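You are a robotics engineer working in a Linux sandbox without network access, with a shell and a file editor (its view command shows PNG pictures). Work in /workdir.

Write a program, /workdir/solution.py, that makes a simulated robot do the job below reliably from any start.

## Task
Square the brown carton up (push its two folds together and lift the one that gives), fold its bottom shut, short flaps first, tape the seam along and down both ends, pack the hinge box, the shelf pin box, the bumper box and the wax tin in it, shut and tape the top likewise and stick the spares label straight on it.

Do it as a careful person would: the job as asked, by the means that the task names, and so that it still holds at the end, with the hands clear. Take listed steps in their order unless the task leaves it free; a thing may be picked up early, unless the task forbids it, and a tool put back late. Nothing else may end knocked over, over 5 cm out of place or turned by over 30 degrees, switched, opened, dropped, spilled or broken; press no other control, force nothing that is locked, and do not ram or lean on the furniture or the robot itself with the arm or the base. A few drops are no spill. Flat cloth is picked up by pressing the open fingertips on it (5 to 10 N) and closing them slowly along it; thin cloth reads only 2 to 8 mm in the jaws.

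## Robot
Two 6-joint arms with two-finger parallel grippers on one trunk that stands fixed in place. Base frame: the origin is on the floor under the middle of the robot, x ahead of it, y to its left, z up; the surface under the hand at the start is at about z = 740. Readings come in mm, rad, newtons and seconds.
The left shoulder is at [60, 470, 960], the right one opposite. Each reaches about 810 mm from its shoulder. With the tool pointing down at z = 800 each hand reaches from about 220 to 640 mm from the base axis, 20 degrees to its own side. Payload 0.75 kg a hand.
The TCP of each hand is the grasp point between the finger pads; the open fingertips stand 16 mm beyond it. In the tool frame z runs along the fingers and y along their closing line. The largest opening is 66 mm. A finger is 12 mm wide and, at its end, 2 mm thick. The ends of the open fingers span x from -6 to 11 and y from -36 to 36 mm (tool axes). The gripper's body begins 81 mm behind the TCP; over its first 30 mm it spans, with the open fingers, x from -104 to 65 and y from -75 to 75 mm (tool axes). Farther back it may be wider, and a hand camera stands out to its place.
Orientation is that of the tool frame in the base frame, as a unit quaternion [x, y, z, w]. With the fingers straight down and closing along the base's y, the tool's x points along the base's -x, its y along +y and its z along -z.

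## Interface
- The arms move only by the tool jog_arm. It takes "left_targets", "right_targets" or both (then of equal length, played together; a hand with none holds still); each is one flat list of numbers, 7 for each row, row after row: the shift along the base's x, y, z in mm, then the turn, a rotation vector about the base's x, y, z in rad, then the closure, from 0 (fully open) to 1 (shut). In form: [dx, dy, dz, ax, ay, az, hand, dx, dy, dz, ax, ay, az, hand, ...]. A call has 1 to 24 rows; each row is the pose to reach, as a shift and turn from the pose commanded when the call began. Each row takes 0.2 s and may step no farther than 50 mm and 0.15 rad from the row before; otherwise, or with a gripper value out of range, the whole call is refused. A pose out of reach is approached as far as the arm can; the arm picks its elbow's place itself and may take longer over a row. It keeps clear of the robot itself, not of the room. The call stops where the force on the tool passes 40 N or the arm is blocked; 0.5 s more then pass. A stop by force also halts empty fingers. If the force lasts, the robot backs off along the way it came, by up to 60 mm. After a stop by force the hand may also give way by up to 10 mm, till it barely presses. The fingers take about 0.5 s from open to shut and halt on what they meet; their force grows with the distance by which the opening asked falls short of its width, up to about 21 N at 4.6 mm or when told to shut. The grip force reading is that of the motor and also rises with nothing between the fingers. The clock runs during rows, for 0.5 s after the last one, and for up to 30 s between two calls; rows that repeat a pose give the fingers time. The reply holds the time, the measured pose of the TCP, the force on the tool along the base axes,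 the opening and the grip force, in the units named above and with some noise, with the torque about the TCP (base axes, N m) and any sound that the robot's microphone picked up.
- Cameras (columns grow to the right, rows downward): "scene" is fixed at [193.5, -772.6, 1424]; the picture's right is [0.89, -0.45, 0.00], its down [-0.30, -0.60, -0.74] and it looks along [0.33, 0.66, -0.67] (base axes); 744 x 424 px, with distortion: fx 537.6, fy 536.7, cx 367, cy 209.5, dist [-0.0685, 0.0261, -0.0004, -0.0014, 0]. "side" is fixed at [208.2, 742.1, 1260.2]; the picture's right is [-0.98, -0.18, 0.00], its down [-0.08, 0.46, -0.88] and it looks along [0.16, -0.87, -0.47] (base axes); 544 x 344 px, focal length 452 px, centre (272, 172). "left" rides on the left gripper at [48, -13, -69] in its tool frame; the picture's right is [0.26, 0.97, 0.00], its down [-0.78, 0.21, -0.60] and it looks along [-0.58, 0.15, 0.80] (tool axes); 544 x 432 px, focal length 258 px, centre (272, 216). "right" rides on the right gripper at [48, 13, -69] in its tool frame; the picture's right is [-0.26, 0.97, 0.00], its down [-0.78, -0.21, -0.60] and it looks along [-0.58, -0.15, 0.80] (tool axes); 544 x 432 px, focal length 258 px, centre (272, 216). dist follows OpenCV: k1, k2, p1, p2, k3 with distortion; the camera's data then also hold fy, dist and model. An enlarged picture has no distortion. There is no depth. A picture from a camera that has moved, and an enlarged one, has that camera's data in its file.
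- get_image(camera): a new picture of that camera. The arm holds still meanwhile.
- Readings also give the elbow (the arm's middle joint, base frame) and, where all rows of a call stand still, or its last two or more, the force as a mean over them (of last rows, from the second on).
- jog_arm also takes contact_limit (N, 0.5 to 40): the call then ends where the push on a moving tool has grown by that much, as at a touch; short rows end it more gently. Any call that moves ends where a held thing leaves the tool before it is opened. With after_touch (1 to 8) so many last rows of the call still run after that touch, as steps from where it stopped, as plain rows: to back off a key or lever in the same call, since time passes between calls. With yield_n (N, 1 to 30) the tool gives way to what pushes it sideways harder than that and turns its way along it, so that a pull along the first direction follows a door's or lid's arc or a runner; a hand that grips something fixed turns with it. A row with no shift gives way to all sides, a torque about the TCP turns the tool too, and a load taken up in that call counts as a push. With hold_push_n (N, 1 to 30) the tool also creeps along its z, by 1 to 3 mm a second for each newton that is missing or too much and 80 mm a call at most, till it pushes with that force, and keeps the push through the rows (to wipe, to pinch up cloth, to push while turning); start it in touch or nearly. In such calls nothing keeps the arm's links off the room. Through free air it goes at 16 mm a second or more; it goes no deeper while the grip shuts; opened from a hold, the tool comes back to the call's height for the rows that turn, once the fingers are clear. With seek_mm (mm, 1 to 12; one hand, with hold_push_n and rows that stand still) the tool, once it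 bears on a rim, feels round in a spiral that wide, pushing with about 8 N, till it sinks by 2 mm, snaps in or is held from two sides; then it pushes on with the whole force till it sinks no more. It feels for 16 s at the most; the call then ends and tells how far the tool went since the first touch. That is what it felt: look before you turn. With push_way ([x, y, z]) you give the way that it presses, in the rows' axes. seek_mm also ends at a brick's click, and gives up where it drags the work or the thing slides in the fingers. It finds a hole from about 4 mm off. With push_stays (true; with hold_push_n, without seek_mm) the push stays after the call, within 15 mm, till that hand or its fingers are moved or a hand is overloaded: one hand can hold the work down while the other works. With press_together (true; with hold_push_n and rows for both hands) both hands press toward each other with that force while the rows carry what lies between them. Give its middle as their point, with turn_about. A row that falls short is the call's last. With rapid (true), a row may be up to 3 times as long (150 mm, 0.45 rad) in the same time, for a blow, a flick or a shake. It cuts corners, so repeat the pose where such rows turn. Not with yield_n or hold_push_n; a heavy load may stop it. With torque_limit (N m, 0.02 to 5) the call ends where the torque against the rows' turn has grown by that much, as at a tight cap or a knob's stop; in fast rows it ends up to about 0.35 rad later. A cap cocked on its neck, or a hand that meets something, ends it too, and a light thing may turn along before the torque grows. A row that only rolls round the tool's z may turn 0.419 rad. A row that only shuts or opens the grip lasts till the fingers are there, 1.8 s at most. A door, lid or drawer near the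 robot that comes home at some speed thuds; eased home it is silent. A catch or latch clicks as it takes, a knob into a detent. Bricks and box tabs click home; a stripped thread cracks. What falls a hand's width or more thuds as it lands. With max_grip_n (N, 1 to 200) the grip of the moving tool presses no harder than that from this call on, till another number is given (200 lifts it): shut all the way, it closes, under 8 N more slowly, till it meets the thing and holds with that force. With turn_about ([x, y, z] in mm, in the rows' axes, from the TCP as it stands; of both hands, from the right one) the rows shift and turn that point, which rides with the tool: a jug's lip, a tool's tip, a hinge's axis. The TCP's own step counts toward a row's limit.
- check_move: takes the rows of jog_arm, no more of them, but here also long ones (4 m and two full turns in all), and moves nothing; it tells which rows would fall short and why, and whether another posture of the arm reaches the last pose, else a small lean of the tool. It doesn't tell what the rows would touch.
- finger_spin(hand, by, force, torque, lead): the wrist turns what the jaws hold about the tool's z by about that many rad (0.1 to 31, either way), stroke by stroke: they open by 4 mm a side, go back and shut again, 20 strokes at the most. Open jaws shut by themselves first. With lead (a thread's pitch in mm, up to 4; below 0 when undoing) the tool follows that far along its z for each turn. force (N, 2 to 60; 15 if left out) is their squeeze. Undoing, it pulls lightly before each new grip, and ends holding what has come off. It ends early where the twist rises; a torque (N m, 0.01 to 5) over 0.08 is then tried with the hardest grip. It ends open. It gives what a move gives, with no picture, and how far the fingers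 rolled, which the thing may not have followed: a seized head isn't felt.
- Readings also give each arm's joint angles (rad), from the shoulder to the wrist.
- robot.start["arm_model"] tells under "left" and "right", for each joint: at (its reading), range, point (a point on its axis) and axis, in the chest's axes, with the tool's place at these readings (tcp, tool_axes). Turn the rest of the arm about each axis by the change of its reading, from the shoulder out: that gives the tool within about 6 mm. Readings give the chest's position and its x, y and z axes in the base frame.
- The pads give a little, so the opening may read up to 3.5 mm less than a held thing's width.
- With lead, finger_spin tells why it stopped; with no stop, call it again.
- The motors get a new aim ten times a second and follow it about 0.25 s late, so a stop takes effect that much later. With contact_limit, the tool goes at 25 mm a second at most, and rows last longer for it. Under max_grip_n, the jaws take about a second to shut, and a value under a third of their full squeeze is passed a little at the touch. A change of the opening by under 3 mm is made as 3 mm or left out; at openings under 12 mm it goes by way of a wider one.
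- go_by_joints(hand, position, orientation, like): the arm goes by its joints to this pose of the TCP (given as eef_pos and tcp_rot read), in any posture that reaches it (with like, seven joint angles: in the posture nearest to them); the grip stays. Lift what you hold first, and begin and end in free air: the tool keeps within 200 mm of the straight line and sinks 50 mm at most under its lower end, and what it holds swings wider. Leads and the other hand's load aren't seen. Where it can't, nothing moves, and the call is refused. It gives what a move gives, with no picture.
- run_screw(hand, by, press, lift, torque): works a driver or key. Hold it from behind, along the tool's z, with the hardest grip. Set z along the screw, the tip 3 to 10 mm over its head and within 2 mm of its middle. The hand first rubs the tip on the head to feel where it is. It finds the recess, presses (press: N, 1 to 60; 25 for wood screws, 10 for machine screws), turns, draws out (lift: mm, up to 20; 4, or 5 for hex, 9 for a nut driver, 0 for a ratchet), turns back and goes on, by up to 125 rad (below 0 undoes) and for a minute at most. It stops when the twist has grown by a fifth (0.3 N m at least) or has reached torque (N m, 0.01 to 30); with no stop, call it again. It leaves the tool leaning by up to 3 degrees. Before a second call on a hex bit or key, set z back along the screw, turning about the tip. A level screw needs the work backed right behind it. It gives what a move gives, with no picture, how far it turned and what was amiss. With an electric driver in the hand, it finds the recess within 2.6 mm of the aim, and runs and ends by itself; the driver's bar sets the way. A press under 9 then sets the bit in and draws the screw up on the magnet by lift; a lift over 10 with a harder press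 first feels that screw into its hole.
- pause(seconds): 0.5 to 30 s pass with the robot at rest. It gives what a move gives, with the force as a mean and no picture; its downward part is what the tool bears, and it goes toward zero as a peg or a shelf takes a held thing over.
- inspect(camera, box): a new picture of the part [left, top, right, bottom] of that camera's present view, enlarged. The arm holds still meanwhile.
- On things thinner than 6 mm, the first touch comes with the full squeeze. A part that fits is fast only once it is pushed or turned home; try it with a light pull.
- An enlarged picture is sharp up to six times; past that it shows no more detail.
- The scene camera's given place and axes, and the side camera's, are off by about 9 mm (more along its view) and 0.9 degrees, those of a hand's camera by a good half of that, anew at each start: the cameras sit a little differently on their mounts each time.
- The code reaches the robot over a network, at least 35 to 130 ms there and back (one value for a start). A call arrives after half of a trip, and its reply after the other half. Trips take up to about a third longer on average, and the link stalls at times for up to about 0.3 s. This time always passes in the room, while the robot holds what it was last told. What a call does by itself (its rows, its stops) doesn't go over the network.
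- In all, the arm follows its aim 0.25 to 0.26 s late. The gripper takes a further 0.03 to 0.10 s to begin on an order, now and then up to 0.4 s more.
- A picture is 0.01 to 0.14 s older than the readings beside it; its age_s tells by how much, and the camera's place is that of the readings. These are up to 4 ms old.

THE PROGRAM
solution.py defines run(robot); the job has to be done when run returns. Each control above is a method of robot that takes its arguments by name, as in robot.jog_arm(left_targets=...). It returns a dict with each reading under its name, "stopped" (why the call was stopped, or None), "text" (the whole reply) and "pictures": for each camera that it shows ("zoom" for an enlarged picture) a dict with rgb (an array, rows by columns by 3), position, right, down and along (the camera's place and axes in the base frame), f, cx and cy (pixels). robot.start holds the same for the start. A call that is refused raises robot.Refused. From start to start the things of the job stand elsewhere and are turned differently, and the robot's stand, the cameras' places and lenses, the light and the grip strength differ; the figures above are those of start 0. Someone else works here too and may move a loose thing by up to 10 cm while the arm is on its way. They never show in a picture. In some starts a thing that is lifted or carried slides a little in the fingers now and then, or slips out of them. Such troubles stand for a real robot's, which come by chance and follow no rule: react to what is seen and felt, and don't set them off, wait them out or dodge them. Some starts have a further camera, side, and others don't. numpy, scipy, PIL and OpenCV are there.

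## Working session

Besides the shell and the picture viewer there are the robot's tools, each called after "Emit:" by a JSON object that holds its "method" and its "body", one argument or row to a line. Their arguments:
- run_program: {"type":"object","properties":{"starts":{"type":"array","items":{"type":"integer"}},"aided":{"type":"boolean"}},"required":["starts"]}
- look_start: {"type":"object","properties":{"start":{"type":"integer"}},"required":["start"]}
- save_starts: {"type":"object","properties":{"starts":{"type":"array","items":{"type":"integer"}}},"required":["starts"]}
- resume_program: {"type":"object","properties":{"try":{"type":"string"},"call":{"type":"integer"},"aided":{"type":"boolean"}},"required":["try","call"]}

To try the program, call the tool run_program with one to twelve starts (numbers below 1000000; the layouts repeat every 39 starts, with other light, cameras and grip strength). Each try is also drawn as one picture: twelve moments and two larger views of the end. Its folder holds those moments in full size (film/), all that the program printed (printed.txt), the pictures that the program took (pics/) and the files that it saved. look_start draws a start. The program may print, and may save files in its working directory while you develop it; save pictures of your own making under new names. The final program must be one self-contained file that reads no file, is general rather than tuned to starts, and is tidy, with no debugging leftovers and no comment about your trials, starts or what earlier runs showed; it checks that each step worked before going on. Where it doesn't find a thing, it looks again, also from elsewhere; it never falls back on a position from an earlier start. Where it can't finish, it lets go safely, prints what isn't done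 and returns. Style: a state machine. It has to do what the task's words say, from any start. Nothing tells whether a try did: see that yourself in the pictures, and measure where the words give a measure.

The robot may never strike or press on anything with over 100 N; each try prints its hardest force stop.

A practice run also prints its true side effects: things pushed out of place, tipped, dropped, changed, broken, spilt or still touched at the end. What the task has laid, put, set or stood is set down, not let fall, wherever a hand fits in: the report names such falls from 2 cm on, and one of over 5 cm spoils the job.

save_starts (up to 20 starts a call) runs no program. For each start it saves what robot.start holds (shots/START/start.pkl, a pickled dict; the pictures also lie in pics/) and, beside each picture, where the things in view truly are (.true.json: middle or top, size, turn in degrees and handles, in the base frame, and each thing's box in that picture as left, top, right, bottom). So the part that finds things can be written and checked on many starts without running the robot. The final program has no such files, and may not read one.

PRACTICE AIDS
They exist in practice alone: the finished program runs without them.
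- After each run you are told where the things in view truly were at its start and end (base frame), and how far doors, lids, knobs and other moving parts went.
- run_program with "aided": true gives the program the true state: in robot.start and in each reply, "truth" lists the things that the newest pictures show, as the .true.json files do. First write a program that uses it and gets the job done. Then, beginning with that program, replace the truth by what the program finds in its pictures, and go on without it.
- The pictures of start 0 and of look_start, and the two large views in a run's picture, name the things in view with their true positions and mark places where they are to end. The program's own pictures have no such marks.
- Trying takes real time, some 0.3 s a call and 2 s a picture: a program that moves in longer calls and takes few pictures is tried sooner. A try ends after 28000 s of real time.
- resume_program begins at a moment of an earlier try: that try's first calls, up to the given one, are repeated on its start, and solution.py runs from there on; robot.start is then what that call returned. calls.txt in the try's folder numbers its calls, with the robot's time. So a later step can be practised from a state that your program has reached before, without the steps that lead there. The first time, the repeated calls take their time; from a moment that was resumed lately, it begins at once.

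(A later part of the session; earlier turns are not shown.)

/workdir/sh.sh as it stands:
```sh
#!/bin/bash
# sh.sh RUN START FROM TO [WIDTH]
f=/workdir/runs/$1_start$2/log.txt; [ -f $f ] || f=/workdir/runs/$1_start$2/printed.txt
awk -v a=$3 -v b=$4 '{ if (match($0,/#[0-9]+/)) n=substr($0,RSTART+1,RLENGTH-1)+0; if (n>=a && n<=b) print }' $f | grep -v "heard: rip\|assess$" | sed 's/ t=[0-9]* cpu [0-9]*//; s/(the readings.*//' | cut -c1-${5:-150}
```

```bash
cd /workdir; cat src/c_world.py src/d_worker.py
```

```text
# --------------------------------------------------------------------- world

class Box(namedtuple("Box", "centre axes half")):
    SIGNS = corners((-1, 1), (-1, 1), (-1, 1))

    @classmethod
    def spanning(cls, *spans):
        low, high = np.array(spans, float).T
        return cls((low + high) / 2, np.eye(3), (high - low) / 2)

    def moved(self, p, R):
        return Box(p + R @ self.centre, R @ self.axes, self.half)

    def points(self, pitch=None):
        """The corners, or points all over the faces."""
        signs = self.SIGNS
        if pitch:
            signs = corners(*[np.linspace(-1, 1, 2 + int(2 * h / pitch)) for h in self.half])
            signs = signs[np.abs(signs).max(1) == 1]
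        return self.centre + (signs * self.half) @ self.axes.T


def distances(points, boxes):
    """How far each point is from the nearest box, up to 80 mm; below zero inside one."""
    nearest = np.full(points.shape[:-1], 80.0)
    cloud = points.reshape(-1, 3)
    low, high = cloud.min(0) - 80, cloud.max(0) + 80
    for box in boxes:
        extent = np.abs(box.axes) @ box.half
        if (box.centre + extent < low).any() or (box.centre - extent > high).any():
            continue
        out = np.abs((points - box.centre) @ box.axes) - box.half
        nearest = np.minimum(nearest, np.linalg.norm(np.maximum(out, 0), axis=-1) + np.minimum(out.max(-1), 0))
    return nearest


TRUNK = Box.spanning((-200, 184), (-560, 560), (0, 833))
TOP = Box.spanning((100, 1000), (-1200, 600), (0, TABLE))
HAND_BODY = np.vstack([Box.spanning(*spans).points(22) for spans in (
    ((-35, 35), (-75, 75), (-97, -72)), ((38, 64), (-34, 34), (-94, -68)),
    ((-115, -40), (-21, 21), (-132, -88)), ((-38, 38), (-38, 38), (-180, -97)))])


def finger_points(opening):
    """Points on the fingers, in the tool frame."""
    return np.array([(x, side * (opening / 2 + y), z) for side in (1, -1) for z in np.linspace(16, -60, 7)
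                     for x in (-3 - 0.36 * (16 - z), 10 + 0.16 * (16 - z)) for y in (0, 3 + 0.36 * (16 - z))])


class Table:
    """The outline of the table top."""

    def __init__(self, views):
        grid = level_grid(np.arange(188, 900, 4.0), np.arange(-900, 620, 4.0), TABLE)
        votes = sum(view.from_above(np.maximum(view.evidence(("table",)), 0), grid) for view in views)
        mask = cv2.morphologyEx((votes > 0.9).astype(np.uint8), cv2.MORPH_OPEN, np.ones((5, 5)))
        _, labels, stats, _ = cv2.connectedComponentsWithStats(mask)
        cells = grid[(mask > 0) & (stats[labels, cv2.CC_STAT_AREA] > 400)]
        if len(cells) < 3000:
            raise Failure("the table was not found")
        self.outline = cv2.convexHull(cells[:, :2].astype(np.float32))[:, 0].astype(float)
        self.top = np.insert(self.outline, 2, TABLE, axis=1)
        self.front = np.arange(188, 400.0)[np.argmax(self.inside(corners(np.arange(188, 400), (-150,))) > 0)]

    def inside(self, points):
        """How far points lie inside the outline."""
        sides = np.roll(self.outline, -1, 0) - self.outline
        normals = sides[:, ::-1] * (-1, 1) / np.linalg.norm(sides, axis=1, keepdims=True)
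        return (points[..., :2] @ normals.T - (self.outline * normals).sum(1)).min(-1)


class Thing:
    """A rigid thing that stands on the table: what shows of it in which colours, and the room it takes."""

    def __init__(self, name, solids, colours, bulk, yaws, area):
        self.name, self.solids, self.colours, self.bulk, self.yaws = name, solids, colours, bulk, yaws
        self.area = np.array(area, float).T
        self.place, self.foot = None, TABLE

    def pose(self, place=None):
        """Where it is, or how it would stand on the table at a place."""
        x, y, yaw = self.place if place is None else place
        return vec(x, y, self.foot if place is None else TABLE), rz(yaw)

    def boxes(self, place=None):
        return [box.moved(*self.pose(place)) for box in self.bulk]

    def shape(self, x, y, yaw):
        return placed(self.solids, x, y, yaw, self.foot)

    def refit(self, views, starts=None):
        """Take the place over that these views show near the known one, if they show the thing well."""
        place, quality = fit(views, self.shape, self.colours, starts or [self.place], (5, 5, 6 * (len(self.yaws) > 1)))
        if quality > 0.35:
            self.place = place
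        return quality > 0.35

    def search(self, views, table, near=None):
        """Find the thing anywhere in its part of the table, or so near to where it was."""
        low, high = (self.place[:2] - near, self.place[:2] + near) if near else self.area

        def region(points):
            return (table.inside(points) > 0) & ((points >= low) & (points <= high)).all(-1)

        self.foot = TABLE
        return self.refit(views, likely_places(views, self.solids, self.colours, self.yaws, region))


class Good(Thing):
    """One of the things to pack; its long side is its x."""

    def __init__(self, name, colour, length, width, height, is_round=False):
        self.size, self.is_round = vec(length, width, height), is_round
        box = Box(EZ * height / 2, np.eye(3), self.size / 2 - vec(2, 2, 0) * is_round)
        solid = drum(0, 0, width / 2, (0, height)) if is_round else box.points()
        super().__init__(name, [solid], ((colour,), ("white",)), [box], [0] if is_round else range(0, 180, 15),
                         ((180, 720), (-330, 600)))


class Feeder(Thing):
    """The block from which the label stands out toward the robot."""

    def __init__(self):
        super().__init__("label feeder", [corners((-59, 59), (-60, 60), (0, 73))], (("dark",), ("white",)),
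                         [Box.spanning((-59, 59), (-60, 60), (0, 75)), Box.spanning((-92, -55), (-46, 46), (66, 84))],
                         range(-45, 46, 15), ((440, 760), (-160, 320)))

    def refit(self, views, starts=None):
        found = super().refit(views, starts)
        if found:
            self.place[2] = wrap(self.place[2] - 4, 90) + 4  # its outline is square
        return found


class Label(Thing):
    """The label. Its x points away from the end by which it is taken."""

    HEIGHT = 75.0  # on the feeder

    def __init__(self):
        super().__init__("label", [corners((-57, 57), (-38, 38), (self.HEIGHT,))], (("white",), ("dark",)), [],
                         range(-45, 46, 15), ((400, 760), (-160, 320)))
        self.hold = None  # the pose of the holding hand in its frame
        self.spot, self.stuck = None, False

    def refit_hold(self, views, hand):
        """Take over how the label sits in the jaws of a hand with this pose; False if it is not there."""
        def pinch(x, y, yaw):
            return vec(x - 44, y, 0) + rz(yaw) @ vec(44, 0, 0), rz(yaw)

        def shape(x, y, yaw, droop):
            p, R = held(held(hand, inverse(self.hold)), pinch(x, y, yaw))
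            bends = np.radians(droop * vec(0, 0.5, 0.85, 1))
            spine = np.cumsum([vec(-57, 0, 0), *(vec(13, 34, 34, 33) * [np.cos(bends), 0 * bends, -np.sin(bends)]).T], axis=0)
            return [p + (spine[i:i + 2, None] + np.outer((-38, 38), EY)).reshape(-1, 3) @ R.T for i in range(4)]

        values, quality = fit(views, shape, self.colours, corners((0,), (0,), (0,), (0, 15, 30)), (4, 4, 4, 6))
        self.debug = values, quality
        if quality > 0.45:
            self.hold = held(inverse(pinch(*values[:3])), self.hold)
        return quality > 0.45


class Flat(Thing):
    """The carton before it is squared up; its two folds lie at the ends of its y."""

    def __init__(self):
        wedge = np.vstack([corners((-135, 135), (204,), (0, 7)), corners((-135, 135), (35, -204), (3, 13.5))])
        super().__init__("flat carton", [wedge], (("card",), ("dark",)), [Box.spanning((-137, 137), (-206, 206), (0, 14))],
                         range(-54, 55, 6), ((260, 660), (-520, 60)))


class Gun(Thing):
    """The tape gun. It lies on its side, with its x from the handle to the roller."""

    HANDLE = corners((-149, -23.5), (-28.5, -7.5), (14, 44))
    ROLL = (37.5, 9)
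    GRIP, ROLLER, NOSE = vec(-52, -18, 26), vec(141.5, -50.5, 29), vec(153.5, -50.5, 0)
    HOLD = vec(-58, -18, 17, 49)

    def __init__(self):
        bulk = [Box.spanning((-153, -20), (-30, -7), (0, 46)), Box.spanning((-30, 154), (-63, -10), (0, 58)),
                *(Box(vec(*self.ROLL, 29), rz(a), vec(54, 22, 29)) for a in range(0, 180, 45))]
        super().__init__("tape gun", [self.HANDLE, drum(*self.ROLL, 36.5, (54,))], (("red",), ()), bulk,
                         range(0, 360, 10), ((220, 720), (-800, -250)))
        self.home, self.astray = None, False  # astray: the robot has left it elsewhere than at its home
        self.hold = None  # while it is held: where the jaws are on it, and how far it has swung down in them

    def hand(self, hold=None):
        """The pose of the holding hand in the gun's frame."""
        *point, swing = self.hold if hold is None else hold
        return vec(*point), ry(-swing) @ rz(180) @ DOWN

    def refit_hold(self, view):
        """Take over how the gun sits in the jaws from the holding hand's view, if that shows it well.

        The swing shows only faintly, so it is drawn toward the one that the gun was given."""
        handle, both = view.evidence(("red",), ("dark",)), view.evidence(("red", "tape"), ("dark", "card"))
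        roll = drum(*self.ROLL, 54, (5, 53))

        def shape(hold):
            p, R = held(view.arm.pose(view.q), inverse(self.hand(hold)))
            return [p + points @ R.T for points in (self.HANDLE, roll)]

        def score(hold):
            return view.total(shape(hold)[:1], handle) + view.total(shape(hold), both) - 100 * abs(hold[3] - self.HOLD[3])

        starts = [vec(*self.hold[:3], swing) for swing in (self.HOLD[3], self.hold[3], 20, 40, 60)]
        hold = climb(score, max(starts, key=score), (4, 1, 4, 4))[0]
        if view.total(shape(hold)[:1], handle) > 0.6 * view.total(shape(hold)[:1], np.abs(handle)) + 500:
            self.hold = hold


class Carton:
    """The carton as four walls and eight flaps.

    Its frame lies in the middle of the walls, y along the long ones and z toward the end that is worked on.
    Lying, that end faces the robot. Flap angles run from 0, in line with the wall, to 90, shut."""

    HALF = vec(87, 122, 50.5)  # to the middle of the board
    BOARD, FLAP, SHORT_HINGE = 3.5, 85.0, 46.0
    COLOURS = (("card",), ("dark", "tape", "yellow", "green", "blue", "red"))
    PIECES = ([(-124, z) for z in (-41, -26, -11)] + [(y, 0) for y in range(-110, 111, 20)]
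              + [(124, z) for z in (-11, -26, -41)])

    def __init__(self):
        self.place = None
        self.lying, self.floored = True, False  # floored: the other end is shut
        self.shear = 90.0  # the angle between the walls
        self.short, self.long = np.zeros(2), np.zeros(2)  # left and right; far and near
        self.credit = np.zeros(len(self.PIECES))  # from 1 on, a piece counts as taped even if it does not look so

    @property
    def across(self):
        """Whether it stands with its seam pointing at the robot."""
        return self.place is not None and self.place[2] < -45

    def pose(self, place=None, shear=None):
        x, y, yaw = self.place if place is None else place
        if self.lying:
            return vec(x, y, TABLE + 2 + 87 * np.sin(np.radians(shear or self.shear))), rz(yaw) @ ry(-90)
        return vec(x, y, TABLE + (52.5 if self.floored else 136)), rz(yaw)

    def point(self, x, y, z):
        p, R = self.pose()
        return p + R @ vec(x, y, z)

    def boxes(self, place=None, shear=None, flaps=None):
        across = rz((shear or self.shear) - 90)[:, 0]
        upper = [*self.long, *self.short] if flaps is None else flaps
        walls = [(s * 87 * across, s * EY, 122, 50.5) for s in (1, -1)]
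        walls += [(s * 122 * EY, -s * across, 87, self.SHORT_HINGE) for s in (1, -1)]
        boxes = []
        for (middle, along, reach, hinge), angle in zip(walls, np.radians(upper)):
            out = np.cross(along, EZ)
            boxes.append(Box(middle, np.column_stack([along, EZ, out]), vec(reach + 1, 50.5, 1.75)))
            for end, bend in ((1, angle), (-1, np.pi / 2 * self.floored)):
                way = end * np.cos(bend) * EZ - np.sin(bend) * out
                boxes.append(Box(middle + end * hinge * EZ + way * self.FLAP / 2,
                                 np.column_stack([along, way, np.cross(along, way)]), vec(reach - 2, self.FLAP / 2, 1.75)))
        pose = self.pose(place, shear)
        return [box.moved(*pose) for box in boxes]

    def taped(self, views, end=1):
        """For each piece of the tape's way over an end, from the right wall over the seam to the left wall:
        whether it looks warmer than the card on both sides of it."""
        axes, marks = self.pose()[1], np.zeros(len(self.PIECES), bool)
        for view in views:
            warmth, shown = view.tones()[..., 0], (~view.hidden).astype(np.float32)
            for i, (y, z) in enumerate(self.PIECES):
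                normal, along = (np.sign(y) * axes[:, 1], axes[:, 2]) if z else (end * axes[:, 2], axes[:, 1])
                patch = self.point(0, y, end * (52.5 + z)) + corners((-12, 12), (-3, 3)) @ [axes[:, 0], along]
                patches = [[patch + x * axes[:, 0]] for x in (0, -45, 45)]
                areas = [view.total(solids, shown) for solids in patches]
                if unit(view.at - patch[0]) @ normal > 0.3 and min(areas[0], max(areas[1:])) > 8:
                    middle, *sides = (view.total(solids, warmth * shown) / area for solids, area in zip(patches, areas) if area > 8)
                    marks[i] |= middle - np.mean(sides) > 0.11 and middle - max(sides) > 0.05
        return marks

    def refit(self, views, table):
        """Take over the state near the known one that these views show best.

        Returns how well it accounts for all the card that they show, up to 1."""
        def shape(*values, short=None):
            values = np.clip(values, *limits)
            return [box.points() for box in self.boxes(values[:3], values[3], [*values[4:], *(self.short if short is None else short)])]

        def cover(solids):
            return sum(view.total(solids, image) for view, image in zip(views, images))

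        images = [view.evidence(*self.COLOURS) * view.paint([table.top]) for view in views]
        squaring = self.lying and not self.floored
        limits = ((0, -999, self.place[2] - 40, 2 if squaring else 70, -75, -75), (999, 999, self.place[2] + 40, 112, 90, 90))
        starts = [(*(self.place + shift), shear, *self.long) for shift in corners(*[(0, -40, 40, -80, 80)] * 2, (0,))
                  for shear in (self.shear, *[15, 50, 85] * squaring)] + [(*self.place, self.shear, *self.long * 0.6)]
        steps = (8, 8, 4, 4 * (not self.floored), *[8 * (not self.lying)] * 2)
        values = np.clip(fit(views, shape, self.COLOURS, starts, steps, 5, table.top, vec(0, 0, 0, 5, 10, 10))[0], *limits)
        self.place, self.shear, self.long = values[:3], values[3], values[4:]
        if not self.lying:
            self.place[2] = wrap(self.place[2] + 45, 180) - 45
        if self.long[0] < 70:  # while it is open, the near flap shows only its edge or reaches out beyond the table
            self.long[1] = self.long[0]
        for i in np.flatnonzero(self.short > 60) if self.long[0] < 30 else ():  # do the flaps that were bent in stay there?
            options = [np.where(np.arange(2) == i, angle, self.short) for angle in (0, 30, 60)]
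            gains = [cover(shape(*values, short=short)) - cover(shape(*values)) for short in options]
            if max(gains) > 400:
                self.short = options[np.argmax(gains)]
        around = [drum(*self.place[:2], 230, (TABLE, TABLE + 200))]
        return cover(shape(*values)) / max(sum(view.total(around, np.maximum(image, 0)) for view, image in zip(views, images)), 2000)


def level(arms, points, things):
    """Turn and shift both calibrations so that points seen on the tops of things get their known heights."""
    middle, rows, misses = vec(420, -100, TABLE), [], []
    for thing in things:
        p, R = thing.pose()
        local, solid = (points - p) @ R, thing.solids[0]
        top = np.interp(local[:, 1], (35, 204), (13.5, 7)) if isinstance(thing, Flat) else solid[:, 2].max()
        miss = top - local[:, 2]
        on = (np.abs(local[:, :2]) < solid[:, :2].max(0) - 6).all(1) & (np.abs(miss) < 8)
        for side in (local[:, 1] > 0, local[:, 1] <= 0):
            if (on & side).sum() >= 10:
                x, y = points[on & side, :2].mean(0) - middle[:2]
                rows.append((1, y, -x))
                misses.append(np.median(miss[on & side]))
    priors = np.diag([1 / 4, 1 / 0.006, 1 / 0.006])
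    lift, *tilt = np.linalg.lstsq(np.vstack([*rows, priors]), [*misses, 0, 0, 0], rcond=None)[0]
    for arm in arms:
        arm.errors[6:9] += lift * EZ + np.cross([*tilt, 0], arm.shoulder - middle)
        arm.errors[9:11] += tilt


# ------------------------------------------------------- moving among things

class Worker(Rig):
    """The robot with what it knows of the things around it."""

    PARK = vec(0, -0.1, 1.5, 0, 1.75, 0)

    def __init__(self, robot):
        super().__init__(robot)
        self.things = []

    def obstacles(self, *without):
        return [TRUNK, *(box for thing in self.things if thing.place is not None and thing not in without
                         for box in thing.boxes())]

    def other_arm(self, hand):
        arm = self.arms[LEFT if hand == RIGHT else RIGHT]
        return [Box.spanning((-115, 65), (-75, 75), (-240, -60)).moved(*arm.pose()),
                Box.spanning((-25, 20), (-50, 50), (-60, 16)).moved(*arm.pose())]

    def clearance(self, hand, Q, boxes, grip=None):
        """For each posture: how far the hand, its load and the forearm stay from boxes, and the hand's body from the table."""
        arm = self.arms[hand]
        local = np.vstack([arm.carried, finger_points(66 * (1 - (arm.grip if grip is None else grip))), HAND_BODY])
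        hands, forearms = [], []
        for q in Q:
            p, R = arm.pose(q)
            hands.append(p + local @ R.T)
            forearms.append(np.linspace(*arm.chain(q + arm.errors[:6])[2][2:4], 7))
        hands = np.array(hands)
        return np.min([distances(hands, boxes).min(1), distances(np.array(forearms), boxes).min(1) - 45,
                       hands[:, -len(HAND_BODY):, 2].min(1) - TABLE], axis=0)

    def rate(self, hand, way, boxes=(), grip=None, start=None):
        """The best joint track along a way, and a mark: 1 is comfortable, 0 is the limit of what can be done."""
        arm, poses = self.arms[hand], dense(way)
        best = -9.0, None
        for q in arm.solutions(*poses[0]) if start is None else [start]:
            Q = arm.track(poses, q)
            mark = min(arm.margin(Q) / 0.15, 1)
            if mark > 0 and boxes:
                mark = min(mark, self.clearance(hand, Q, boxes, grip).min() / 10)
            mark -= 0.01 * np.abs(q - arm.q).sum()
            if mark > best[0]:
                best = mark, Q
        return best

    def choose(self, options, ways_of, boxes=(), grip=None, least=-0.1):
        """The first option that is comfortable for all hands that it gives a way, else the best; and the postures to begin in."""
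        best = least, None, None
        for option in options:
            mark, postures = 1, {}
            for h, way in ways_of(option).items():
                own, Q = self.rate(h, way, boxes, grip)
                mark = min(mark, own)
                if mark <= best[0]:
                    break
                postures[h] = Q[0]
            else:
                best = mark, option, postures
            if mark > 0.85:
                break
        if best[2] is None:
            raise Failure("the hands find no way to do this step")
        return best[1:]

    def raised(self, hand, q, height):
        """A posture above this one, drawn toward the shoulder as far as the reach demands."""
        arm = self.arms[hand]
        p, R = arm.pose(q)
        for back in (0, 40, 80, 120):
            Q = arm.track(dense([(p, R), (p + height * EZ + back * unit((arm.shoulder - p) * (1, 1, 0)), R)]), q)
            if arm.margin(Q) > 0:
                return Q[-1]
        return q

    def route(self, hand, goal):
        """Postures that lead to a goal clear of everything."""
        arm, boxes = self.arms[hand], [TOP, *self.obstacles(), *self.other_arm(hand)]
        wanted = min(22, self.clearance(hand, [arm.q, goal], boxes).min() - 2)
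        best = -np.inf, None
        for up, down, via in ((0, 0, 0), (0, 80, 0), (80, 0, 0), (80, 80, 0), (0, 160, 0), (160, 0, 0), (160, 160, 0),
                              (0, 0, 1), (100, 100, 1), (240, 240, 0), (200, 200, 1)):
            route = [*[self.raised(hand, arm.q, up)] * (up > 0), *[self.PARK] * via,
                     *[self.raised(hand, goal, down)] * (down > 0), goal]
            room = self.clearance(hand, arm.between([arm.q, *route]), boxes).min()
            if room >= wanted:
                return route
            best = max(best, (room, route), key=lambda item: item[0])
        if best[0] < min(0, wanted - 5):
            raise Failure(f"the {hand} arm finds no free way")
        return best[1]

    def travel(self, goals, grip=None):
        """Bring the arms into postures through free air."""
        for h in goals:
            if grip is not None:
                self.arms[h].grip = grip
        if goals:
            self.sweep({h: self.route(h, q) for h, q in goals.items()})

    def view(self, hand):
        return View(self.arms[hand], self.robot.get_image(camera=hand)["pictures"][hand], self.opening(hand))

    def look(self, target, distance, sights):
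        """Pictures of a target; each hand takes the first of its sights (azimuth, tilt) that it can."""
        goals = {}
        for h, options in sights.items():
            options = itertools.product(options, (distance, 0.85 * distance, 1.15 * distance), (0, 180, 90, -90))
            goals |= self.choose(options, lambda o: {h: [eye(target, o[1], *o[0], o[2])]},
                                 [TOP, *self.obstacles(), *self.other_arm(h)], 0)[1]
        self.travel(goals, 0)
        return [self.view(h) for h in sights]

    def park(self, *hands):
        self.travel({h: self.PARK for h in hands if np.abs(self.arms[h].q - self.PARK).max() > 0.1})

    def withdraw(self, hand):
        """Take a hand straight up, if it is down among the things."""
        arm = self.arms[hand]
        height = TABLE + 260 - arm.pose()[0][2]
        if height > 0:
            self.lift_off({hand: []})
            self.move({hand: [arm.pose(self.raised(hand, arm.q, min(height, 130)))]}, 20)

    def heard(self, sound):
        return sum(line.count(sound) for line in self.reply["text"].splitlines() if line.startswith("heard"))

    def wait(self, seconds):
        self.read(self.robot.pause(seconds=seconds))
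```

```bash
cd /workdir; cat src/e_prepare.py src/z_job.py
```

```text
# ------------------------------------------------------------ getting ready

class Preparing(Worker):
    """The states that find the things and make room for the carton."""

    SURVEY = {  # postures that show the table from many sides
        LEFT: ((0.75, 0.19, 1.22, 0.4, 1.49, 0.61), (-0.1, 0.23, 2.28, 1.41, 1.31, -0.13),
               (0.34, 0.32, 1.9, 1.64, 0.67, 1.56), (1.36, -0.31, 2.4, -0.98, 0.89, 0.16),
               (1.35, 0.79, 0.96, -0.97, 0.92, 2.54), (1, 0.91, 0.7, -0.27, 0.77, 1.64),
               (1.32, 0.79, 0.99, -0.76, 1.37, 0.74), (0.8, 0.68, 0.88, -0.1, 1.52, -0.93),
               (1.6, 0.86, 0.84, -1.1, 1.68, -2.26), (0.53, 0.13, 1.25, 0.3, 1.77, 0.52)),
        RIGHT: ((0.34, -0.04, 1.48, 0.4, 1.7, 0.28), (-0.42, 0.42, 1.91, 1.5, 1.22, 1.64),
                (0.16, -0.16, 2.52, 1.86, 0.82, 0.3), (0.66, -0.15, 2.5, 1.8, 0.48, -0.72),
                (0.64, 0.06, 2.13, 0.64, 0.36, -1.66), (1.14, 0.82, 0.76, -0.55, 1.58, 0.76),
                (1.31, 0.86, 0.92, -1.05, 1.89, -0.25), (1.28, 0.84, 0.9, -1.21, 1.63, -2.04),
                (1.03, 0.83, 0.79, -0.67, 1.3, -2.56), (-0.06, -0.06, 1.47, 0.05, 1.88, -0.06))}

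    def __init__(self, robot):
        super().__init__(robot)
        self.flat, self.carton, self.feeder, self.label, self.gun = Flat(), Carton(), Feeder(), Label(), Gun()
        self.goods = [Good("hinge box", "blue", 100, 52, 40), Good("wax tin", "yellow", 54, 54, 34, True),
                      Good("shelf pin box", "red", 70, 45, 30), Good("bumper box", "green", 75, 48, 25)]
        self.things = [self.flat, self.carton, self.feeder, self.gun, *self.goods]
        self.views, self.points, self.table = [], None, None
        self.failures, self.progress, self.reached = Counter(), None, set()
        self.tape = np.zeros(len(Carton.PIECES), bool)
        self.former = None  # the carton as it was before it was turned
        self.packed, self.sealed = [], False
        self.carrying = None  # the hand, the good, the hold, and where the good was taken
        self.lost = None  # a thing that is not where it should be
        self.bench = self.station = None  # where the carton is squared up, and where it stands to be shut

    def calibrate(self):
        """Look at the table from many postures, and work the errors of the arms out."""
        self.park(*HANDS)
        change = len(self.views) * vec(0.003, -0.002, 0, 0, 0, 0.003)
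        for h in HANDS:
            for q in self.SURVEY[h]:
                self.sweep({h: [vec(*q) + change]})
                self.views.append(self.view(h))
            self.sweep({h: [self.PARK]})
        self.points = calibrate(self.views)
        for h, arm in self.arms.items():
            arm.table_tone = table_tone([view for view in self.views if view.arm is arm])
        return self.survey

    def survey(self):
        self.table = Table(self.views)
        overviews = [self.views[i] for i in (0, 9, -10, -1)]
        things = [self.flat, self.feeder, self.gun, *self.goods]
        for thing in things:
            if not (thing.search(overviews, self.table) or thing.search(self.views, self.table)):
                self.find(thing)
        level(self.arms.values(), self.points, [self.flat, self.feeder, *self.goods])
        for view in self.views:
            view.settle()
        self.table = Table(self.views)
        for thing in things:
            thing.refit(overviews)
        self.views = []
        return self.lay_out

    def find(self, thing):
        """Look for a thing about where it was last, and then all over the table, from one place after another."""
        if thing.place is not None:
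            target = thing.pose()[0]
            for h, tilts in itertools.product(HANDS if target[1] > -100 else HANDS[::-1], ((15, 25, 35), (40, 50))):
                azimuth = heading(self.arms[h].shoulder - target)
                self.make_way(h)
                with suppress(Failure):
                    views = self.look(target, 340, {h: [(azimuth + a, tilt) for tilt in tilts for a in (0, 35, -35)]})
                    if thing.search(views, self.table, near=280):
                        return
        for i in (0, 9, 5, 6):
            views = []
            for h in HANDS:
                self.make_way(h)
                with suppress(Failure):
                    self.travel({h: vec(*self.SURVEY[h][i])}, 0)
                    views.append(self.view(h))
            if views and any(thing.search(part, self.table) for part in (views, views[:1], views[1:])):
                return
        raise Failure(f"the {thing.name} is not to be found")

    def confirm(self, thing, view, within=20):
        """Bring a thing's place up to date from a close view; False if it has moved."""
        before = thing.place
        if not (thing.refit([view]) or thing.search([view], self.table, near=130)):
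            self.lost = thing
            raise Failure(f"the {thing.name} is not where it was")
        if thing in self.goods and self.flat.place is not None:
            on_flat = distances(thing.boxes()[0].points(20), self.flat.boxes()).min() < -2
            thing.foot = TABLE + 11 * on_flat
            thing.refit([view])
        return np.linalg.norm((thing.place - before)[:2]) < within and abs(wrap(thing.place[2] - before[2], 180)) < within

    def reach(self, hand, thing, way):
        """Lower the open hand round a thing, after a last look that it is still there. way() gives the poses."""
        self.place({hand: way()[1]}, 1.5)
        high = way()[0]
        if not self.confirm(thing, self.view(hand), 9):
            self.move({hand: [high]})
            raise Failure(f"the {thing.name} has been moved")
        _, above, grasp = way()[:3]
        self.place({hand: above}, 1.5, 1)
        self.move({hand: [blend(above, grasp, 0.3)]}, 15)
        self.move({hand: [grasp]}, 15, contact_limit=14)
        if apart(self.pose(hand), grasp)[0] > 9:
            raise Failure(f"the fingers do not get round the {thing.name}")
        if apart(self.pose(hand), grasp)[0] > 2.5:
            self.move({hand: [grasp]})

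    # Moving the goods

    def holds(self, good):
        """Poses of the hand in a good's frame, the upright ones first."""
        for pitch, roll in ((0, 0), (17, 0), (-17, 0), (30, 0), (-27, 0), (43, 0), (17, 12), (17, -12), (35, 12), (35, -12)):
            for yaw in range(0, 360, 30 if good.is_round else 180):
                R = rz(yaw) @ rx(roll) @ lean(-EX, pitch)
                lowest = (finger_points(good.size[1]) @ R.T)[:, 2].min()
                yield max(good.size[2] - 12, 5 - lowest) * EZ, R

    def approach(self, good, hold, place=None):
        grasp = held(good.pose(place), hold)
        return [shifted(grasp, 130 * unit(EZ - grasp[1][:, 2])), shifted(grasp, 44 * EZ), grasp]

    def take(self, hand, good, hold):
        """Grip a good that the hand hovers over."""
        arm = self.arms[hand]
        arm.grip = 0
        self.reach(hand, good, lambda: self.approach(good, hold))
        self.grip({hand: 1}, max_grip_n=16)
        if not self.has(hand, good):
            raise Failure(f"the {good.name} is not in the grip")
        arm.load, arm.carried = 1.2 * EZ, (good.bulk[0].points(25) - hold[0]) @ hold[1]
        self.carrying, good.place, good.foot = (hand, good, hold, good.place), None, TABLE

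    def has(self, hand, good):
        return -5 < self.opening(hand) - good.size[1] < 5

    def carry(self, way, step, **options):
        """Move the hand that holds a good, and make sure that it still does."""
        hand, good, *_ = self.carrying
        self.move({hand: way}, step, **options)
        if not self.has(hand, good):
            raise Failure(f"the {good.name} has slipped out of the grip")

    def let_go(self, place, way):
        """Open the hand on its good, which stands at a place, and draw it back along a way."""
        hand, good, *_ = self.carrying
        self.arms[hand].unload()
        self.carrying, good.place = None, vec(*place)
        self.move({hand: [self.arms[hand].aim]}, free=False)
        self.grip({hand: closure(good.size[1] + 10)}, max_grip_n=200)
        self.move({hand: way}, step=25)

    def carriage(self, good, hold, place, height):
        """The way from where a good is to a place on the table."""
        start, end = held(good.pose(), hold), held(good.pose(place), hold)
        return [start, shifted(start, height * EZ), shifted(end, height * EZ), end]

    def plan_transfer(self, hand, good, places):
        """A hold, a place and a carrying height that bring a good to the first of these places that works."""
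        arm, boxes = self.arms[hand], self.obstacles(good, self.flat)
        best = 0, None
        for hold in self.holds(good):
            mark, Q = self.rate(hand, self.approach(good, hold), boxes, 0)
            if mark <= best[0]:
                continue
            for place in places:
                path = np.linspace(good.bulk[0].moved(*good.pose()).points(25), good.boxes(place)[0].points(25), 12)
                height = next(z for z in (12, 28, 52, 88) if z == 88 or distances(path + z * EZ, self.obstacles(good)).min() > 8)
                way = [*self.carriage(good, hold, place, height), *self.approach(good, hold, place)[1::-1]]
                both = min(mark, self.rate(hand, way, boxes, closure(good.size[1] + 12), Q[-1])[0])
                if both > best[0]:
                    best = both, (hold, place, height, Q[0])
                if both > min(0.8, mark - 0.1):
                    break
            if best[0] > 0.7:
                break
        return best[1]

    def transfer(self, hand, good, places):
        """Move a good to one of these places; False if this hand cannot."""
        for _ in range(3):
            plan = self.plan_transfer(hand, good, places)
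            if not plan:
                return False
            hold, place, height, q = plan
            self.make_way(hand)
            self.travel({hand: q}, 0)
            if self.confirm(good, self.view(hand)):
                break
        else:
            raise Failure(f"the {good.name} does not stay in its place")
        self.take(hand, good, hold)
        self.carry([shifted(self.arms[hand].aim, height * EZ), shifted(held(good.pose(place), hold), height * EZ)], 25)
        self.set_down(place)
        return True

    def set_down(self, place):
        hand, good, hold, _ = self.carrying
        *away, down = self.approach(good, hold, place)
        self.place({hand: shifted(down, 7 * EZ)}, 2.5, 1, step=15)
        self.carry([shifted(down, -EZ)], 4, free=False)
        self.let_go(place, away[::-1])
        self.confirm(good, self.view(hand))

    def put_back(self):
        """Take the good that is being carried back to where it was."""
        hand, good, hold, origin = self.carrying
        self.withdraw(hand)
        self.make_way(hand)
        self.travel(self.choose([0], lambda _: {hand: self.approach(good, hold, origin)})[1])
        self.carry(self.approach(good, hold, origin)[1:2], 25)
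        self.set_down(origin)
        return self.assess

    def make_way(self, hand):
        """Get the other hand out of the way."""
        self.park(LEFT if hand == RIGHT else RIGHT)

    def free_places(self, good, xs, ys, yaws, room=(), without=()):
        """Places on the table where a good fits with room for the fingers, the nearest first."""
        boxes, found = [*self.obstacles(good, *without), *room], []
        reach = good.bulk[0].points(25)
        for place in corners(xs, ys, yaws):
            p, R = good.pose(place)
            if (self.table.inside(p + 0.8 * reach @ R.T).min() > 0 and distances(p + reach @ R.T, boxes).min() > 10
                    and distances(p + corners((-15, 15), (-good.size[1] / 2, good.size[1] / 2), (20,)) @ R.T, boxes).min() > 24):
                found.append(place)
        return sorted(found, key=lambda place: np.linalg.norm((place - good.place)[:2])
                      + 0.3 * abs(wrap(place[2] - good.place[2], 360)))

    def make_room(self, good, places, keep_off):
        """Move a neighbour away that keeps the fingers from a good, or from the first of the places that it is to go to."""
        x, y = good.size[:2] / 2 + (12, 38)
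        room = [Box.spanning((-x, x), (-y, y), (0, 100)).moved(*good.pose(place)) for place in (None, *places[:1])]
        for other in sorted(self.unpacked(), key=lambda other: np.linalg.norm((other.place - good.place)[:2])):
            if other is not good and distances(other.boxes()[0].points(15), room).min() < 0:
                if self.transfer(LEFT, other, self.spare_places(other, room + keep_off)):
                    return True
        return False

    def nudge(self, good):
        """Slide a good under the fingertips to where the fingers get round it."""
        boxes, steps = self.obstacles(good), np.arange(-60, 61, 10)
        outline = good.boxes()[0].points(15)
        room = min(distances(outline, boxes).min() - 1, 5)

        def helps(place):
            move = (place - good.place) * (1, 1, 0)
            return (np.linalg.norm(move) > 19 and distances(np.linspace(outline, outline + move, 8), boxes).min() > room
                    and any(self.rate(LEFT, self.approach(good, hold, place), boxes, 0)[0] > 0.8 for hold in list(self.holds(good))[:4]))

        def way(option):
            place, tilt, hand, roll, azimuth = option
            back = rz(azimuth) @ EX
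            touch, there = (tip_at(p + good.size[2] * EZ + tilt / 2 * back, lean(back, tilt) @ rz(roll), 3.5)
                            for p, _ in (good.pose(), good.pose(place)))
            return {hand: [shifted(touch, -110 * touch[1][:, 2]), touch, there, shifted(there, 60 * EZ)]}

        places = filter(helps, self.free_places(good, good.place[0] + steps, good.place[1] + steps, [good.place[2]]))
        options = itertools.product(itertools.islice(places, 2), (0, 14, 22), HANDS, (0, 180), range(0, 360, 45))
        option, postures = self.choose(options, way, boxes, 1)
        place, _, hand, *_ = option
        self.make_way(hand)
        self.travel(postures, 0)
        if self.confirm(good, self.view(hand), 9):
            _, touch, there, _ = way(option)[hand]
            self.grip({hand: 1})
            self.place({hand: shifted(touch, 8 * EZ)})
            self.slide(hand, touch, there, 6)
            self.withdraw(hand)
            self.grip({hand: 0})
            good.place = place
            self.confirm(good, self.view(hand))
        return self.assess

    def slide(self, hand, touch, there, force):
        """Press the fingertips on a thing, take it along over the table, and lift them off."""
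        self.move({hand: [touch]}, 8, {hand: [ZERO, -force * EZ]})
        self.move({hand: [there]}, 10, {hand: force * (unit(there[0] - touch[0]) / 2 - EZ)})
        self.lift_off({hand: [40 * EZ]})

    def spare_places(self, good, keep_off):
        yaws = [good.place[2]] if good.is_round else range(0, 360, 30)
        return self.free_places(good, np.arange(220, 560, 15), np.arange(35, 440, 15), yaws, keep_off)[:40]

    def unpacked(self):
        return [good for good in self.goods if good not in self.packed]

    def work_room(self):
        """The part of the table that the carton and the hands need."""
        fold = Box.spanning((-150, 150), (-206, 275), (0, 100))
        return [Box.spanning((0, self.station[0] + 175), (-500, 85), (TABLE, TABLE + 100)),
                *(fold.moved(*self.flat.pose(place)) for place in (self.flat.place, self.bench))]

    def clear(self):
        """Set the goods aside that are in the way."""
        room = self.work_room()
        crowding = [good for good in self.goods if distances(good.boxes()[0].points(15), room).min() < 0]
        if not crowding:
            return self.drag
        for good in sorted(crowding, key=lambda good: -good.place[1]):
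            if self.transfer(LEFT, good, self.spare_places(good, room)):
                return self.clear
        for good in crowding:
            if (self.make_room(good, [], room)
                    or self.transfer(RIGHT, good, self.free_places(good, np.arange(280, 400, 15), (0, 20, 40), range(0, 360, 30)))):
                return self.clear
        return self.nudge(max(crowding, key=lambda good: good.place[1]))


# --------------------------------------------------------------------- the job

class Job(Labelling):
    """The state machine. A state does one step and returns the next state; most return to `assess`."""

    MOST_STEPS, MOST_FAILURES = 200, 6

    def work(self):
        state = self.calibrate
        for _ in range(self.MOST_STEPS):
            state = self.step(state)
            if state is None:
                return
            if max(self.failures.values(), default=0) >= self.MOST_FAILURES:
                break
        self.give_up()

    def step(self, state):
        try:
            return state()
        except (Failure, self.robot.Refused) as failure:
            print(f"{state.__name__}: {failure}")
            self.failures[state.__name__] += 1
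            self.progress = None
            return self.recover

    def assess(self):
        """Go on with the step that the carton needs. If that is the one just done, it has not worked."""
        state = self.needed()
        progress = state.__name__, len(self.packed), self.carton.across
        if progress == self.progress:
            self.failures[state.__name__] += 1
        elif progress not in self.reached:
            self.failures.clear()
        self.progress = progress
        self.reached.add(progress)
        return state

    def needed(self):
        carton = self.carton
        if self.bench is None:
            return self.lay_out
        if self.flat.place is not None:
            return self.clear
        if self.label.stuck:
            return self.finish
        if self.gun.astray and self.failures["fetch_gun"] < 4:
            return self.fetch_gun
        views = self.see_carton()
        if self.sealed:
            return self.fetch_label
        if carton.lying:
            return self.stand if carton.floored or carton.shear > 84 - self.failures["square"] else self.square
        if carton.across:
            return self.spin
        if (np.abs(carton.place - (*self.station, 0)) > (16, 16, 6)).any() and self.failures["shift"] < 2:
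            return self.shift
        self.failures["shift"] = 0
        if carton.floored and self.unpacked():
            return self.flare if carton.long.max() > -30 else self.pack
        if carton.long.min() < 78:
            return self.fold_short if carton.short.min() < 85 else self.fold_long
        self.tape = carton.taped(views) | (carton.credit >= 1)
        if not self.tape[:9].all():
            return self.hold_seam
        if not self.tape.all():
            return self.spin
        self.sealed = carton.floored
        return self.fetch_label if self.sealed else self.roll

    def recover(self):
        """After a failure: put down what the hands still hold, take them out of the work, and go on from what is to be seen."""
        if self.views or self.table is None:
            return self.calibrate
        if self.label.hold is not None:
            self.withdraw(RIGHT)
            return self.stick_label
        if self.gun.hold is not None or self.carrying:
            hand, thing, hold = self.carrying[:3] if self.carrying else (RIGHT, self.gun, self.gun.hand())
            self.grip({hand: 1}, max_grip_n=16 if self.carrying else 200)
            self.wait(1)
            if self.has(hand, thing) if self.carrying else self.has_gun():
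                self.withdraw(hand)
                return self.put_back if self.carrying else self.return_gun
            p, R = held(self.pose(hand), inverse(hold))
            self.arms[hand].unload()
            self.gun.astray |= thing is self.gun
            self.lost, thing.place, self.gun.hold, self.carrying = thing, vec(*p[:2], heading(R[:, 0])), None, None
        for h, arm in self.arms.items():
            if arm.grip == 1 and self.opening(h) > 1.5:
                self.grip({h: closure(self.opening(h) + 25)}, max_grip_n=200)
            arm.unload()
            self.withdraw(h)
        for h in (*HANDS, LEFT):
            with suppress(Failure):
                self.park(h)
        return self.seek if self.lost else self.assess

    def seek(self):
        """Find the thing that has been moved or has slipped."""
        thing = self.lost
        self.find(thing)
        self.lost = None
        if thing in self.goods and self.carton.floored and (np.abs(thing.place - self.carton.place)[:2] < (85, 120)).all():
            self.stow(thing)
        return self.assess

    def finish(self):
        """Make sure that the label lies on the carton, and take the hands away."""
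        self.make_way(RIGHT)
        skew = self.label_skew()
        self.park(RIGHT)
        print(f"The carton is packed, taped and labelled; the label is {abs(skew):.0f} degrees off the seam.")

    def give_up(self):
        """Put down what can be put down, take the hands away, and say what is left."""
        def park():
            self.park(*HANDS)

        if (state := self.step(self.recover)) in (self.return_gun, self.put_back):
            self.step(state)
        self.step(park)
        carton = self.carton
        done = {"squaring the carton up": carton.place is not None and carton.shear > 79,
                "shutting and taping the bottom": carton.floored or self.tape.all(),
                **{f"packing the {good.name}": good in self.packed for good in self.goods},
                "shutting and taping the top": self.sealed,
                "sticking the label on": False}
        print("Not done:", ", ".join(step for step in done if not done[step]))


def run(robot):
    Job(robot).work()
```

```bash
cd /workdir; cat src/h_tape.py; ./sh.sh 119 65 530 830 200 | head -90
```

```text
# --------------------------------------------------------------------- taping

class Taping(Folding):
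    """The states that lay the tape. A strip runs up the right wall and past the middle of the seam."""

    GUN_WAYS = tuple(itertools.product((0, 4, -4, 8, -8), (0, 8, 16, 24)))  # how far the hand is twisted and leans back

    def hold_seam(self):
        """Set the left hand astride the seam."""
        way = [self.on_seam(LEFT, 0, 85, 70), self.on_seam(LEFT, 0, 55, 8), self.on_seam(LEFT, 0, 55)]
        self.travel(self.choose([0], lambda _: {LEFT: way})[1], 0)
        self.place({LEFT: way[1]}, 3)
        self.move({LEFT: way[2:]}, 4, {LEFT: [ZERO, -18 * EZ]})
        return self.check_seam

    def gun_swings(self, place, hold, back):
        """The hand's way as the gun is tipped up on its nose at a place. A hand that leans back has less far to reach."""
        nose, way = held(self.gun.pose(place), (Gun.NOSE, np.eye(3))), []
        for swing in np.linspace(back, hold[3], 5):
            point, tipped = Gun.GRIP + swing / hold[3] * (hold[:3] - Gun.GRIP), ry(swing - back)
            way.append(held(held(nose, (-tipped @ Gun.NOSE, tipped)), self.gun.hand((*point, swing))))
        return way

    def check_seam(self):
        self.see_carton([RIGHT])
        if self.carton.long.min() < 82:
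            raise Failure("the long flaps are not held down")
        return self.fetch_gun

    def fetch_gun(self):
        """Take the gun by its handle. Gripped lightly, its nose stays down as it is lifted, so it swings in the jaws."""
        gun, arm = self.gun, self.arms[RIGHT]

        def way(option):
            twist, back = option
            poses = self.gun_swings(gun.place, Gun.HOLD + (0, 0, 0, 1), back)
            poses = [shifted(poses[0], 150 * EZ), shifted(poses[0], 50 * EZ), *poses, shifted(poses[-1], 60 * EZ)]
            return [(p, rz(twist) @ R) for p, R in poses]

        for _ in range(3):
            option, postures = self.choose(self.GUN_WAYS, lambda option: {RIGHT: way(option)}, self.obstacles(gun), 0.1)
            self.travel(postures, 0.1)
            if self.confirm(gun, self.view(RIGHT)):
                break
        else:
            raise Failure("the tape gun does not stay in its place")
        self.reach(RIGHT, gun, lambda: way(option))
        *swing, up = way(option)[3:]
        self.grip({RIGHT: 1}, max_grip_n=11)
        if not self.has_gun():
            raise Failure("the tape gun is not in the grip")
        if gun.home is None or not gun.astray and np.linalg.norm((gun.place - gun.home)[:2]) > 30:
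            gun.home = gun.place
        gun.place, gun.hold, arm.load = None, Gun.HOLD, 2 * EZ
        self.move({RIGHT: swing}, 18)
        self.grip({RIGHT: 1}, max_grip_n=200)
        arm.load = 3 * EZ
        self.move({RIGHT: [up]}, 18)
        return self.return_gun if gun.astray else self.lay_tape

    def has_gun(self):
        return 16 < self.opening(RIGHT) < 27

    def check_gun(self):
        """Bring up to date how the gun sits in the jaws."""
        if not self.has_gun():
            raise Failure("the tape gun has left the grip")
        self.gun.refit_hold(self.view(RIGHT))
        p, R = self.gun.hand()
        self.arms[RIGHT].carried = (np.vstack([box.points(35) for box in self.gun.bulk[1:]]) - p) @ R

    def roller_at(self, y, z, slant=None, swing=0):
        """The hand's pose with the roller at y and so high over the flaps; at the wall the gun lies as level as the table allows."""
        roller = self.carton.point(0, y, 52.5 + z)
        if slant is None:
            slant = min(78, 60.2 + np.degrees(np.arcsin(np.clip((roller[2] - TABLE - 57) / 120, -1, 1))))
        R = self.carton.pose()[1] @ rx(slant) @ np.column_stack([-EZ, -EY, -EX])
        return held((roller - R @ Gun.ROLLER, R), self.gun.hand(self.gun.hold + vec(0, 0, 0, swing)))

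    def press_on(self, pieces, spot_of, way, forces):
        """Press the roller on one piece after another until tape is heard to come off; returns how often it was.

        The tries vary in force, in place and in the gun's angle, and the one that worked last comes first.
        Between them the roller is eased, as rolling under load drags the carton along."""
        tries, rips = list(zip(forces, itertools.cycle((0, 6)), (0, 0, 0, -3, 3, 0, -5, 5))), 0
        for piece in pieces:
            for force, shift, swing in tries:
                spot = spot_of(*Carton.PIECES[piece], shift, swing)
                self.move({RIGHT: [shifted(spot, -3 * way), spot, spot]}, 4, {RIGHT: np.outer((0, 0, 0.6, 1), force * way)})
                if self.heard("rip"):
                    tries.sort(key=lambda other: other != (force, shift, swing))
                    rips += 1
                    break
        return rips

    def lay_tape(self):
        carton, at, toward = self.carton, self.roller_at, self.carton.pose()[1][:, 1]
        bare = {i: piece for i, piece in enumerate(Carton.PIECES[:10]) if not self.tape[i]}
        wall, seam = {i: z for i, (_, z) in bare.items() if z}, {i: y for i, (y, z) in bare.items() if not z}
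        self.check_gun()
        way = [at(-215, 30, 45), at(-175, -42), at(-136, -42), at(-136, -10), at(-112, 28, 15), at(14, 13, 15)]
        self.travel(self.choose([0], lambda _: {RIGHT: way}, [TRUNK])[1])
        astray = (self.on_seam(LEFT, 0, 55)[0] - self.pose(LEFT)[0]) * EX
        self.move({LEFT: [shifted(self.arms[LEFT].aim, astray / 2 - 2 * EZ)]}, 2, {LEFT: -24 * EZ})
        if wall:
            self.check_gun()
            self.move({RIGHT: [at(-175, min(wall.values()))]}, 20)
            self.place({RIGHT: at(-146, min(wall.values()))})
            rips = self.press_on(wall, lambda _, z, shift, swing: at(-136, z - 2 + shift, None, swing), toward,
                                 (4.5, 4.5, 6, 6, 6, 7.5, 7.5, 7.5))
            carton.credit[list(wall)] += 0.35 + 0.7 * rips / len(wall)  # on a wall in the shade, the sound tells more than the look
            carton.place[:2] += toward[:2] * np.clip((self.pose(RIGHT)[0] - self.arms[RIGHT].aim[0]) @ toward - 1, 0, 20)
            self.move({RIGHT: [at(-152, max(wall.values()) + 5), at(-150, 0), at(-140, 30, 45)]}, 15)
        if seam:
            self.move({RIGHT: [at(min(seam.values()), 30, 15)]}, 15)
            self.check_gun()
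            self.place({RIGHT: at(min(seam.values()) - 2, 21, 15)}, step=5)
            self.press_on(seam, lambda y, _, shift, swing: at(y - 2 + shift, 13, 15, swing), -EZ, (6, 7, 9, 9, 9, 13, 11, 11))
            carton.credit[list(seam)] += 0.35
            self.move({RIGHT: [shifted(self.pose(RIGHT), 30 * EZ), at(-20, 140, 15)]}, 22)
        self.move({RIGHT: [at(-200, 100, 15)]}, 25)
        return self.return_gun

    def return_gun(self):
        """Set the gun's nose down, and lay it over on its side where it was."""
        gun, arm = self.gun, self.arms[RIGHT]
        self.check_gun()

        def way(option):
            twist, back = option
            poses = self.gun_swings(gun.home + vec(0, 0, twist), gun.hold, back)[::-1]
            return {RIGHT: [shifted(poses[0], 70 * EZ), *poses]}

        option, postures = self.choose(self.GUN_WAYS, way, [TRUNK])
        self.travel(postures)
        self.check_gun()
        self.move({RIGHT: way(option)[RIGHT][1:]}, 15, free=False)
        gun.place, gun.hold = gun.home + vec(0, 0, option[0]), None
        arm.unload()
        self.move({RIGHT: [arm.aim]}, free=False)
        self.grip({RIGHT: 0.2})
        self.move({RIGHT: [shifted(arm.aim, 150 * EZ)]})
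        gun.astray = True
        self.confirm(gun, self.view(RIGHT))
        gun.astray = np.linalg.norm((gun.place - gun.home)[:2]) > 28 or abs(wrap(gun.place[2] - gun.home[2], 360)) > 20
        self.withdraw(LEFT)
        return self.assess
== #531 check_seam
   taped .............##...
  #533 seen [ 374.5 -152.5    3.2] sh 90 [90. 90.] [90. 90.] [1.19] | true c[376, -158, 792] y3.1 bBf=90 btf=89 fBf=90 ftf=90 ltf=93 rBf=90 rtf=93
== #533 fetch_gun
  #536 confirm True tape [474, -526, 10] err [-3.8  2.1] -1
  #538 confirm True tape [475, -526, 10] err [-3.1  2.4] -1
== #545 lay_tape
  #546 hold [-61.2 -18.   19.   49. ] centre err [-1.3  3.2  0.1] tilt 49/49 yaw 10/10
  #550 hold [-61. -17.  19.  49.] centre err [-0.1  2.5  0.3] tilt 89/89 yaw 95/95
  #558 hold [-60.5 -17.4  18.5  49. ] centre err [0.5 3.  1.5] tilt 90/90 yaw 94/93
  #570 heard: snap
  #571 STOP stopped in row 9 (right hand): the held thing left the tool; the commanded pose is now the measured one
  #571 heard: thud
lay_tape: stopped in row 9 (right hand): the held thing left the tool; the commanded pose is now the measured one
== #571 recover
== #577 seek
== #579 fetch_gun
fetch_gun: the tape gun is not where it was
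== #581 recover
== #584 seek
== #586 fetch_gun
fetch_gun: the tape gun is not where it was
== #588 recover
== #591 seek
== #593 fetch_gun
  #596 confirm False tape [362, -573, 161] err [  1.7 -33.6] -1
  #599 confirm True tape [343, -568, 161] err [-17.1 -28.6] -1
fetch_gun: the tape gun is not where it was
== #602 recover
== #605 seek
== #607 fetch_gun
  #610 confirm False tape [364, -572, 160] err [  3.5 -33. ] -2
  #613 confirm True tape [346, -568, 160] err [-14.3 -28.6] -2
fetch_gun: the tape gun is not where it was
== #615 recover
== #618 seek
   taped ##########........
  #623 seen [ 375.  -154.     3.2] sh 90 [90. 90.] [90. 90.] [1.25] | true c[376, -157, 792] y3.0 btf=90 ftf=90 lBf=90 ltf=93 lw=92 rBf=90 rtf=93
== #623 spin
== #628 fetch_gun
  #630 confirm False tape [363, -572, 160] err [  2.9 -33. ] -2
  #633 confirm True tape [346, -568, 160] err [-13.9 -28.9] -2
fetch_gun: the tape gun is not where it was
== #636 recover
== #642 seek
== #644 fetch_gun
  #647 confirm False tape [364, -572, 160] err [  3.9 -33. ] -2
  #650 confirm True tape [347, -568, 160] err [-13.  -28.6] -2
fetch_gun: the tape gun is not where it was
== #654 recover
== #657 seek
== #659 fetch_gun
  #662 confirm False tape [537, -597, 340] err [177.2 -58. ] -2
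fetch_gun: the tape gun is not where it was
== #664 recover
== #667 seek
== #669 fetch_gun
fetch_gun: the tape gun is not where it was
== #671 recover
== #674 seek
   taped ...#######........
  #679 seen [ 368.5 -155.   -90. ] sh 90 [90. 90.] [90. 90.] [1.02, 0.59] | true c[375, -158, 792] y89.3 bBf=90 btf=90 fBf=90 ftf=90 ltf=93 lw=92 rtf=93
== #679 spin
== #684 fetch_gun
  #686 confirm False tape [527, -593, 340] err [166.8 -54. ] -2
fetch_gun: the tape gun is not where it was
== #688 recover
== #694 seek
== #696 fetch_gun
fetch_gun: the tape gun is not where it was
== #698 recover
== #701 seek
== #703 fetch_gun
  #706 confirm False tape [526, -593, 340] err [166.4 -54. ] -2
fetch_gun: the tape gun is not where it was
== #708 recover
== #711 seek
== #713 fetch_gun
fetch_gun: the tape gun is not where it was
== #715 recover
== #718 seek
   taped ........##########
  #723 seen [ 400.  -159.5    9.8] sh 90 [90. 90.] [90. 90.] [1.24, 0.68] | true c[400, -162, 792] y10.2 btf=90 ftf=90 lBf=90 ltf=93 lw=92 rtf=93
== #723 shift
== #732 fetch_gun
  #736 confirm False tape [539, -597, 340] err [178.8 -58. ] -2
fetch_gun: the tape gun is not where it was
== #738 recover
== #746 seek
== #748 fetch_gun
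```

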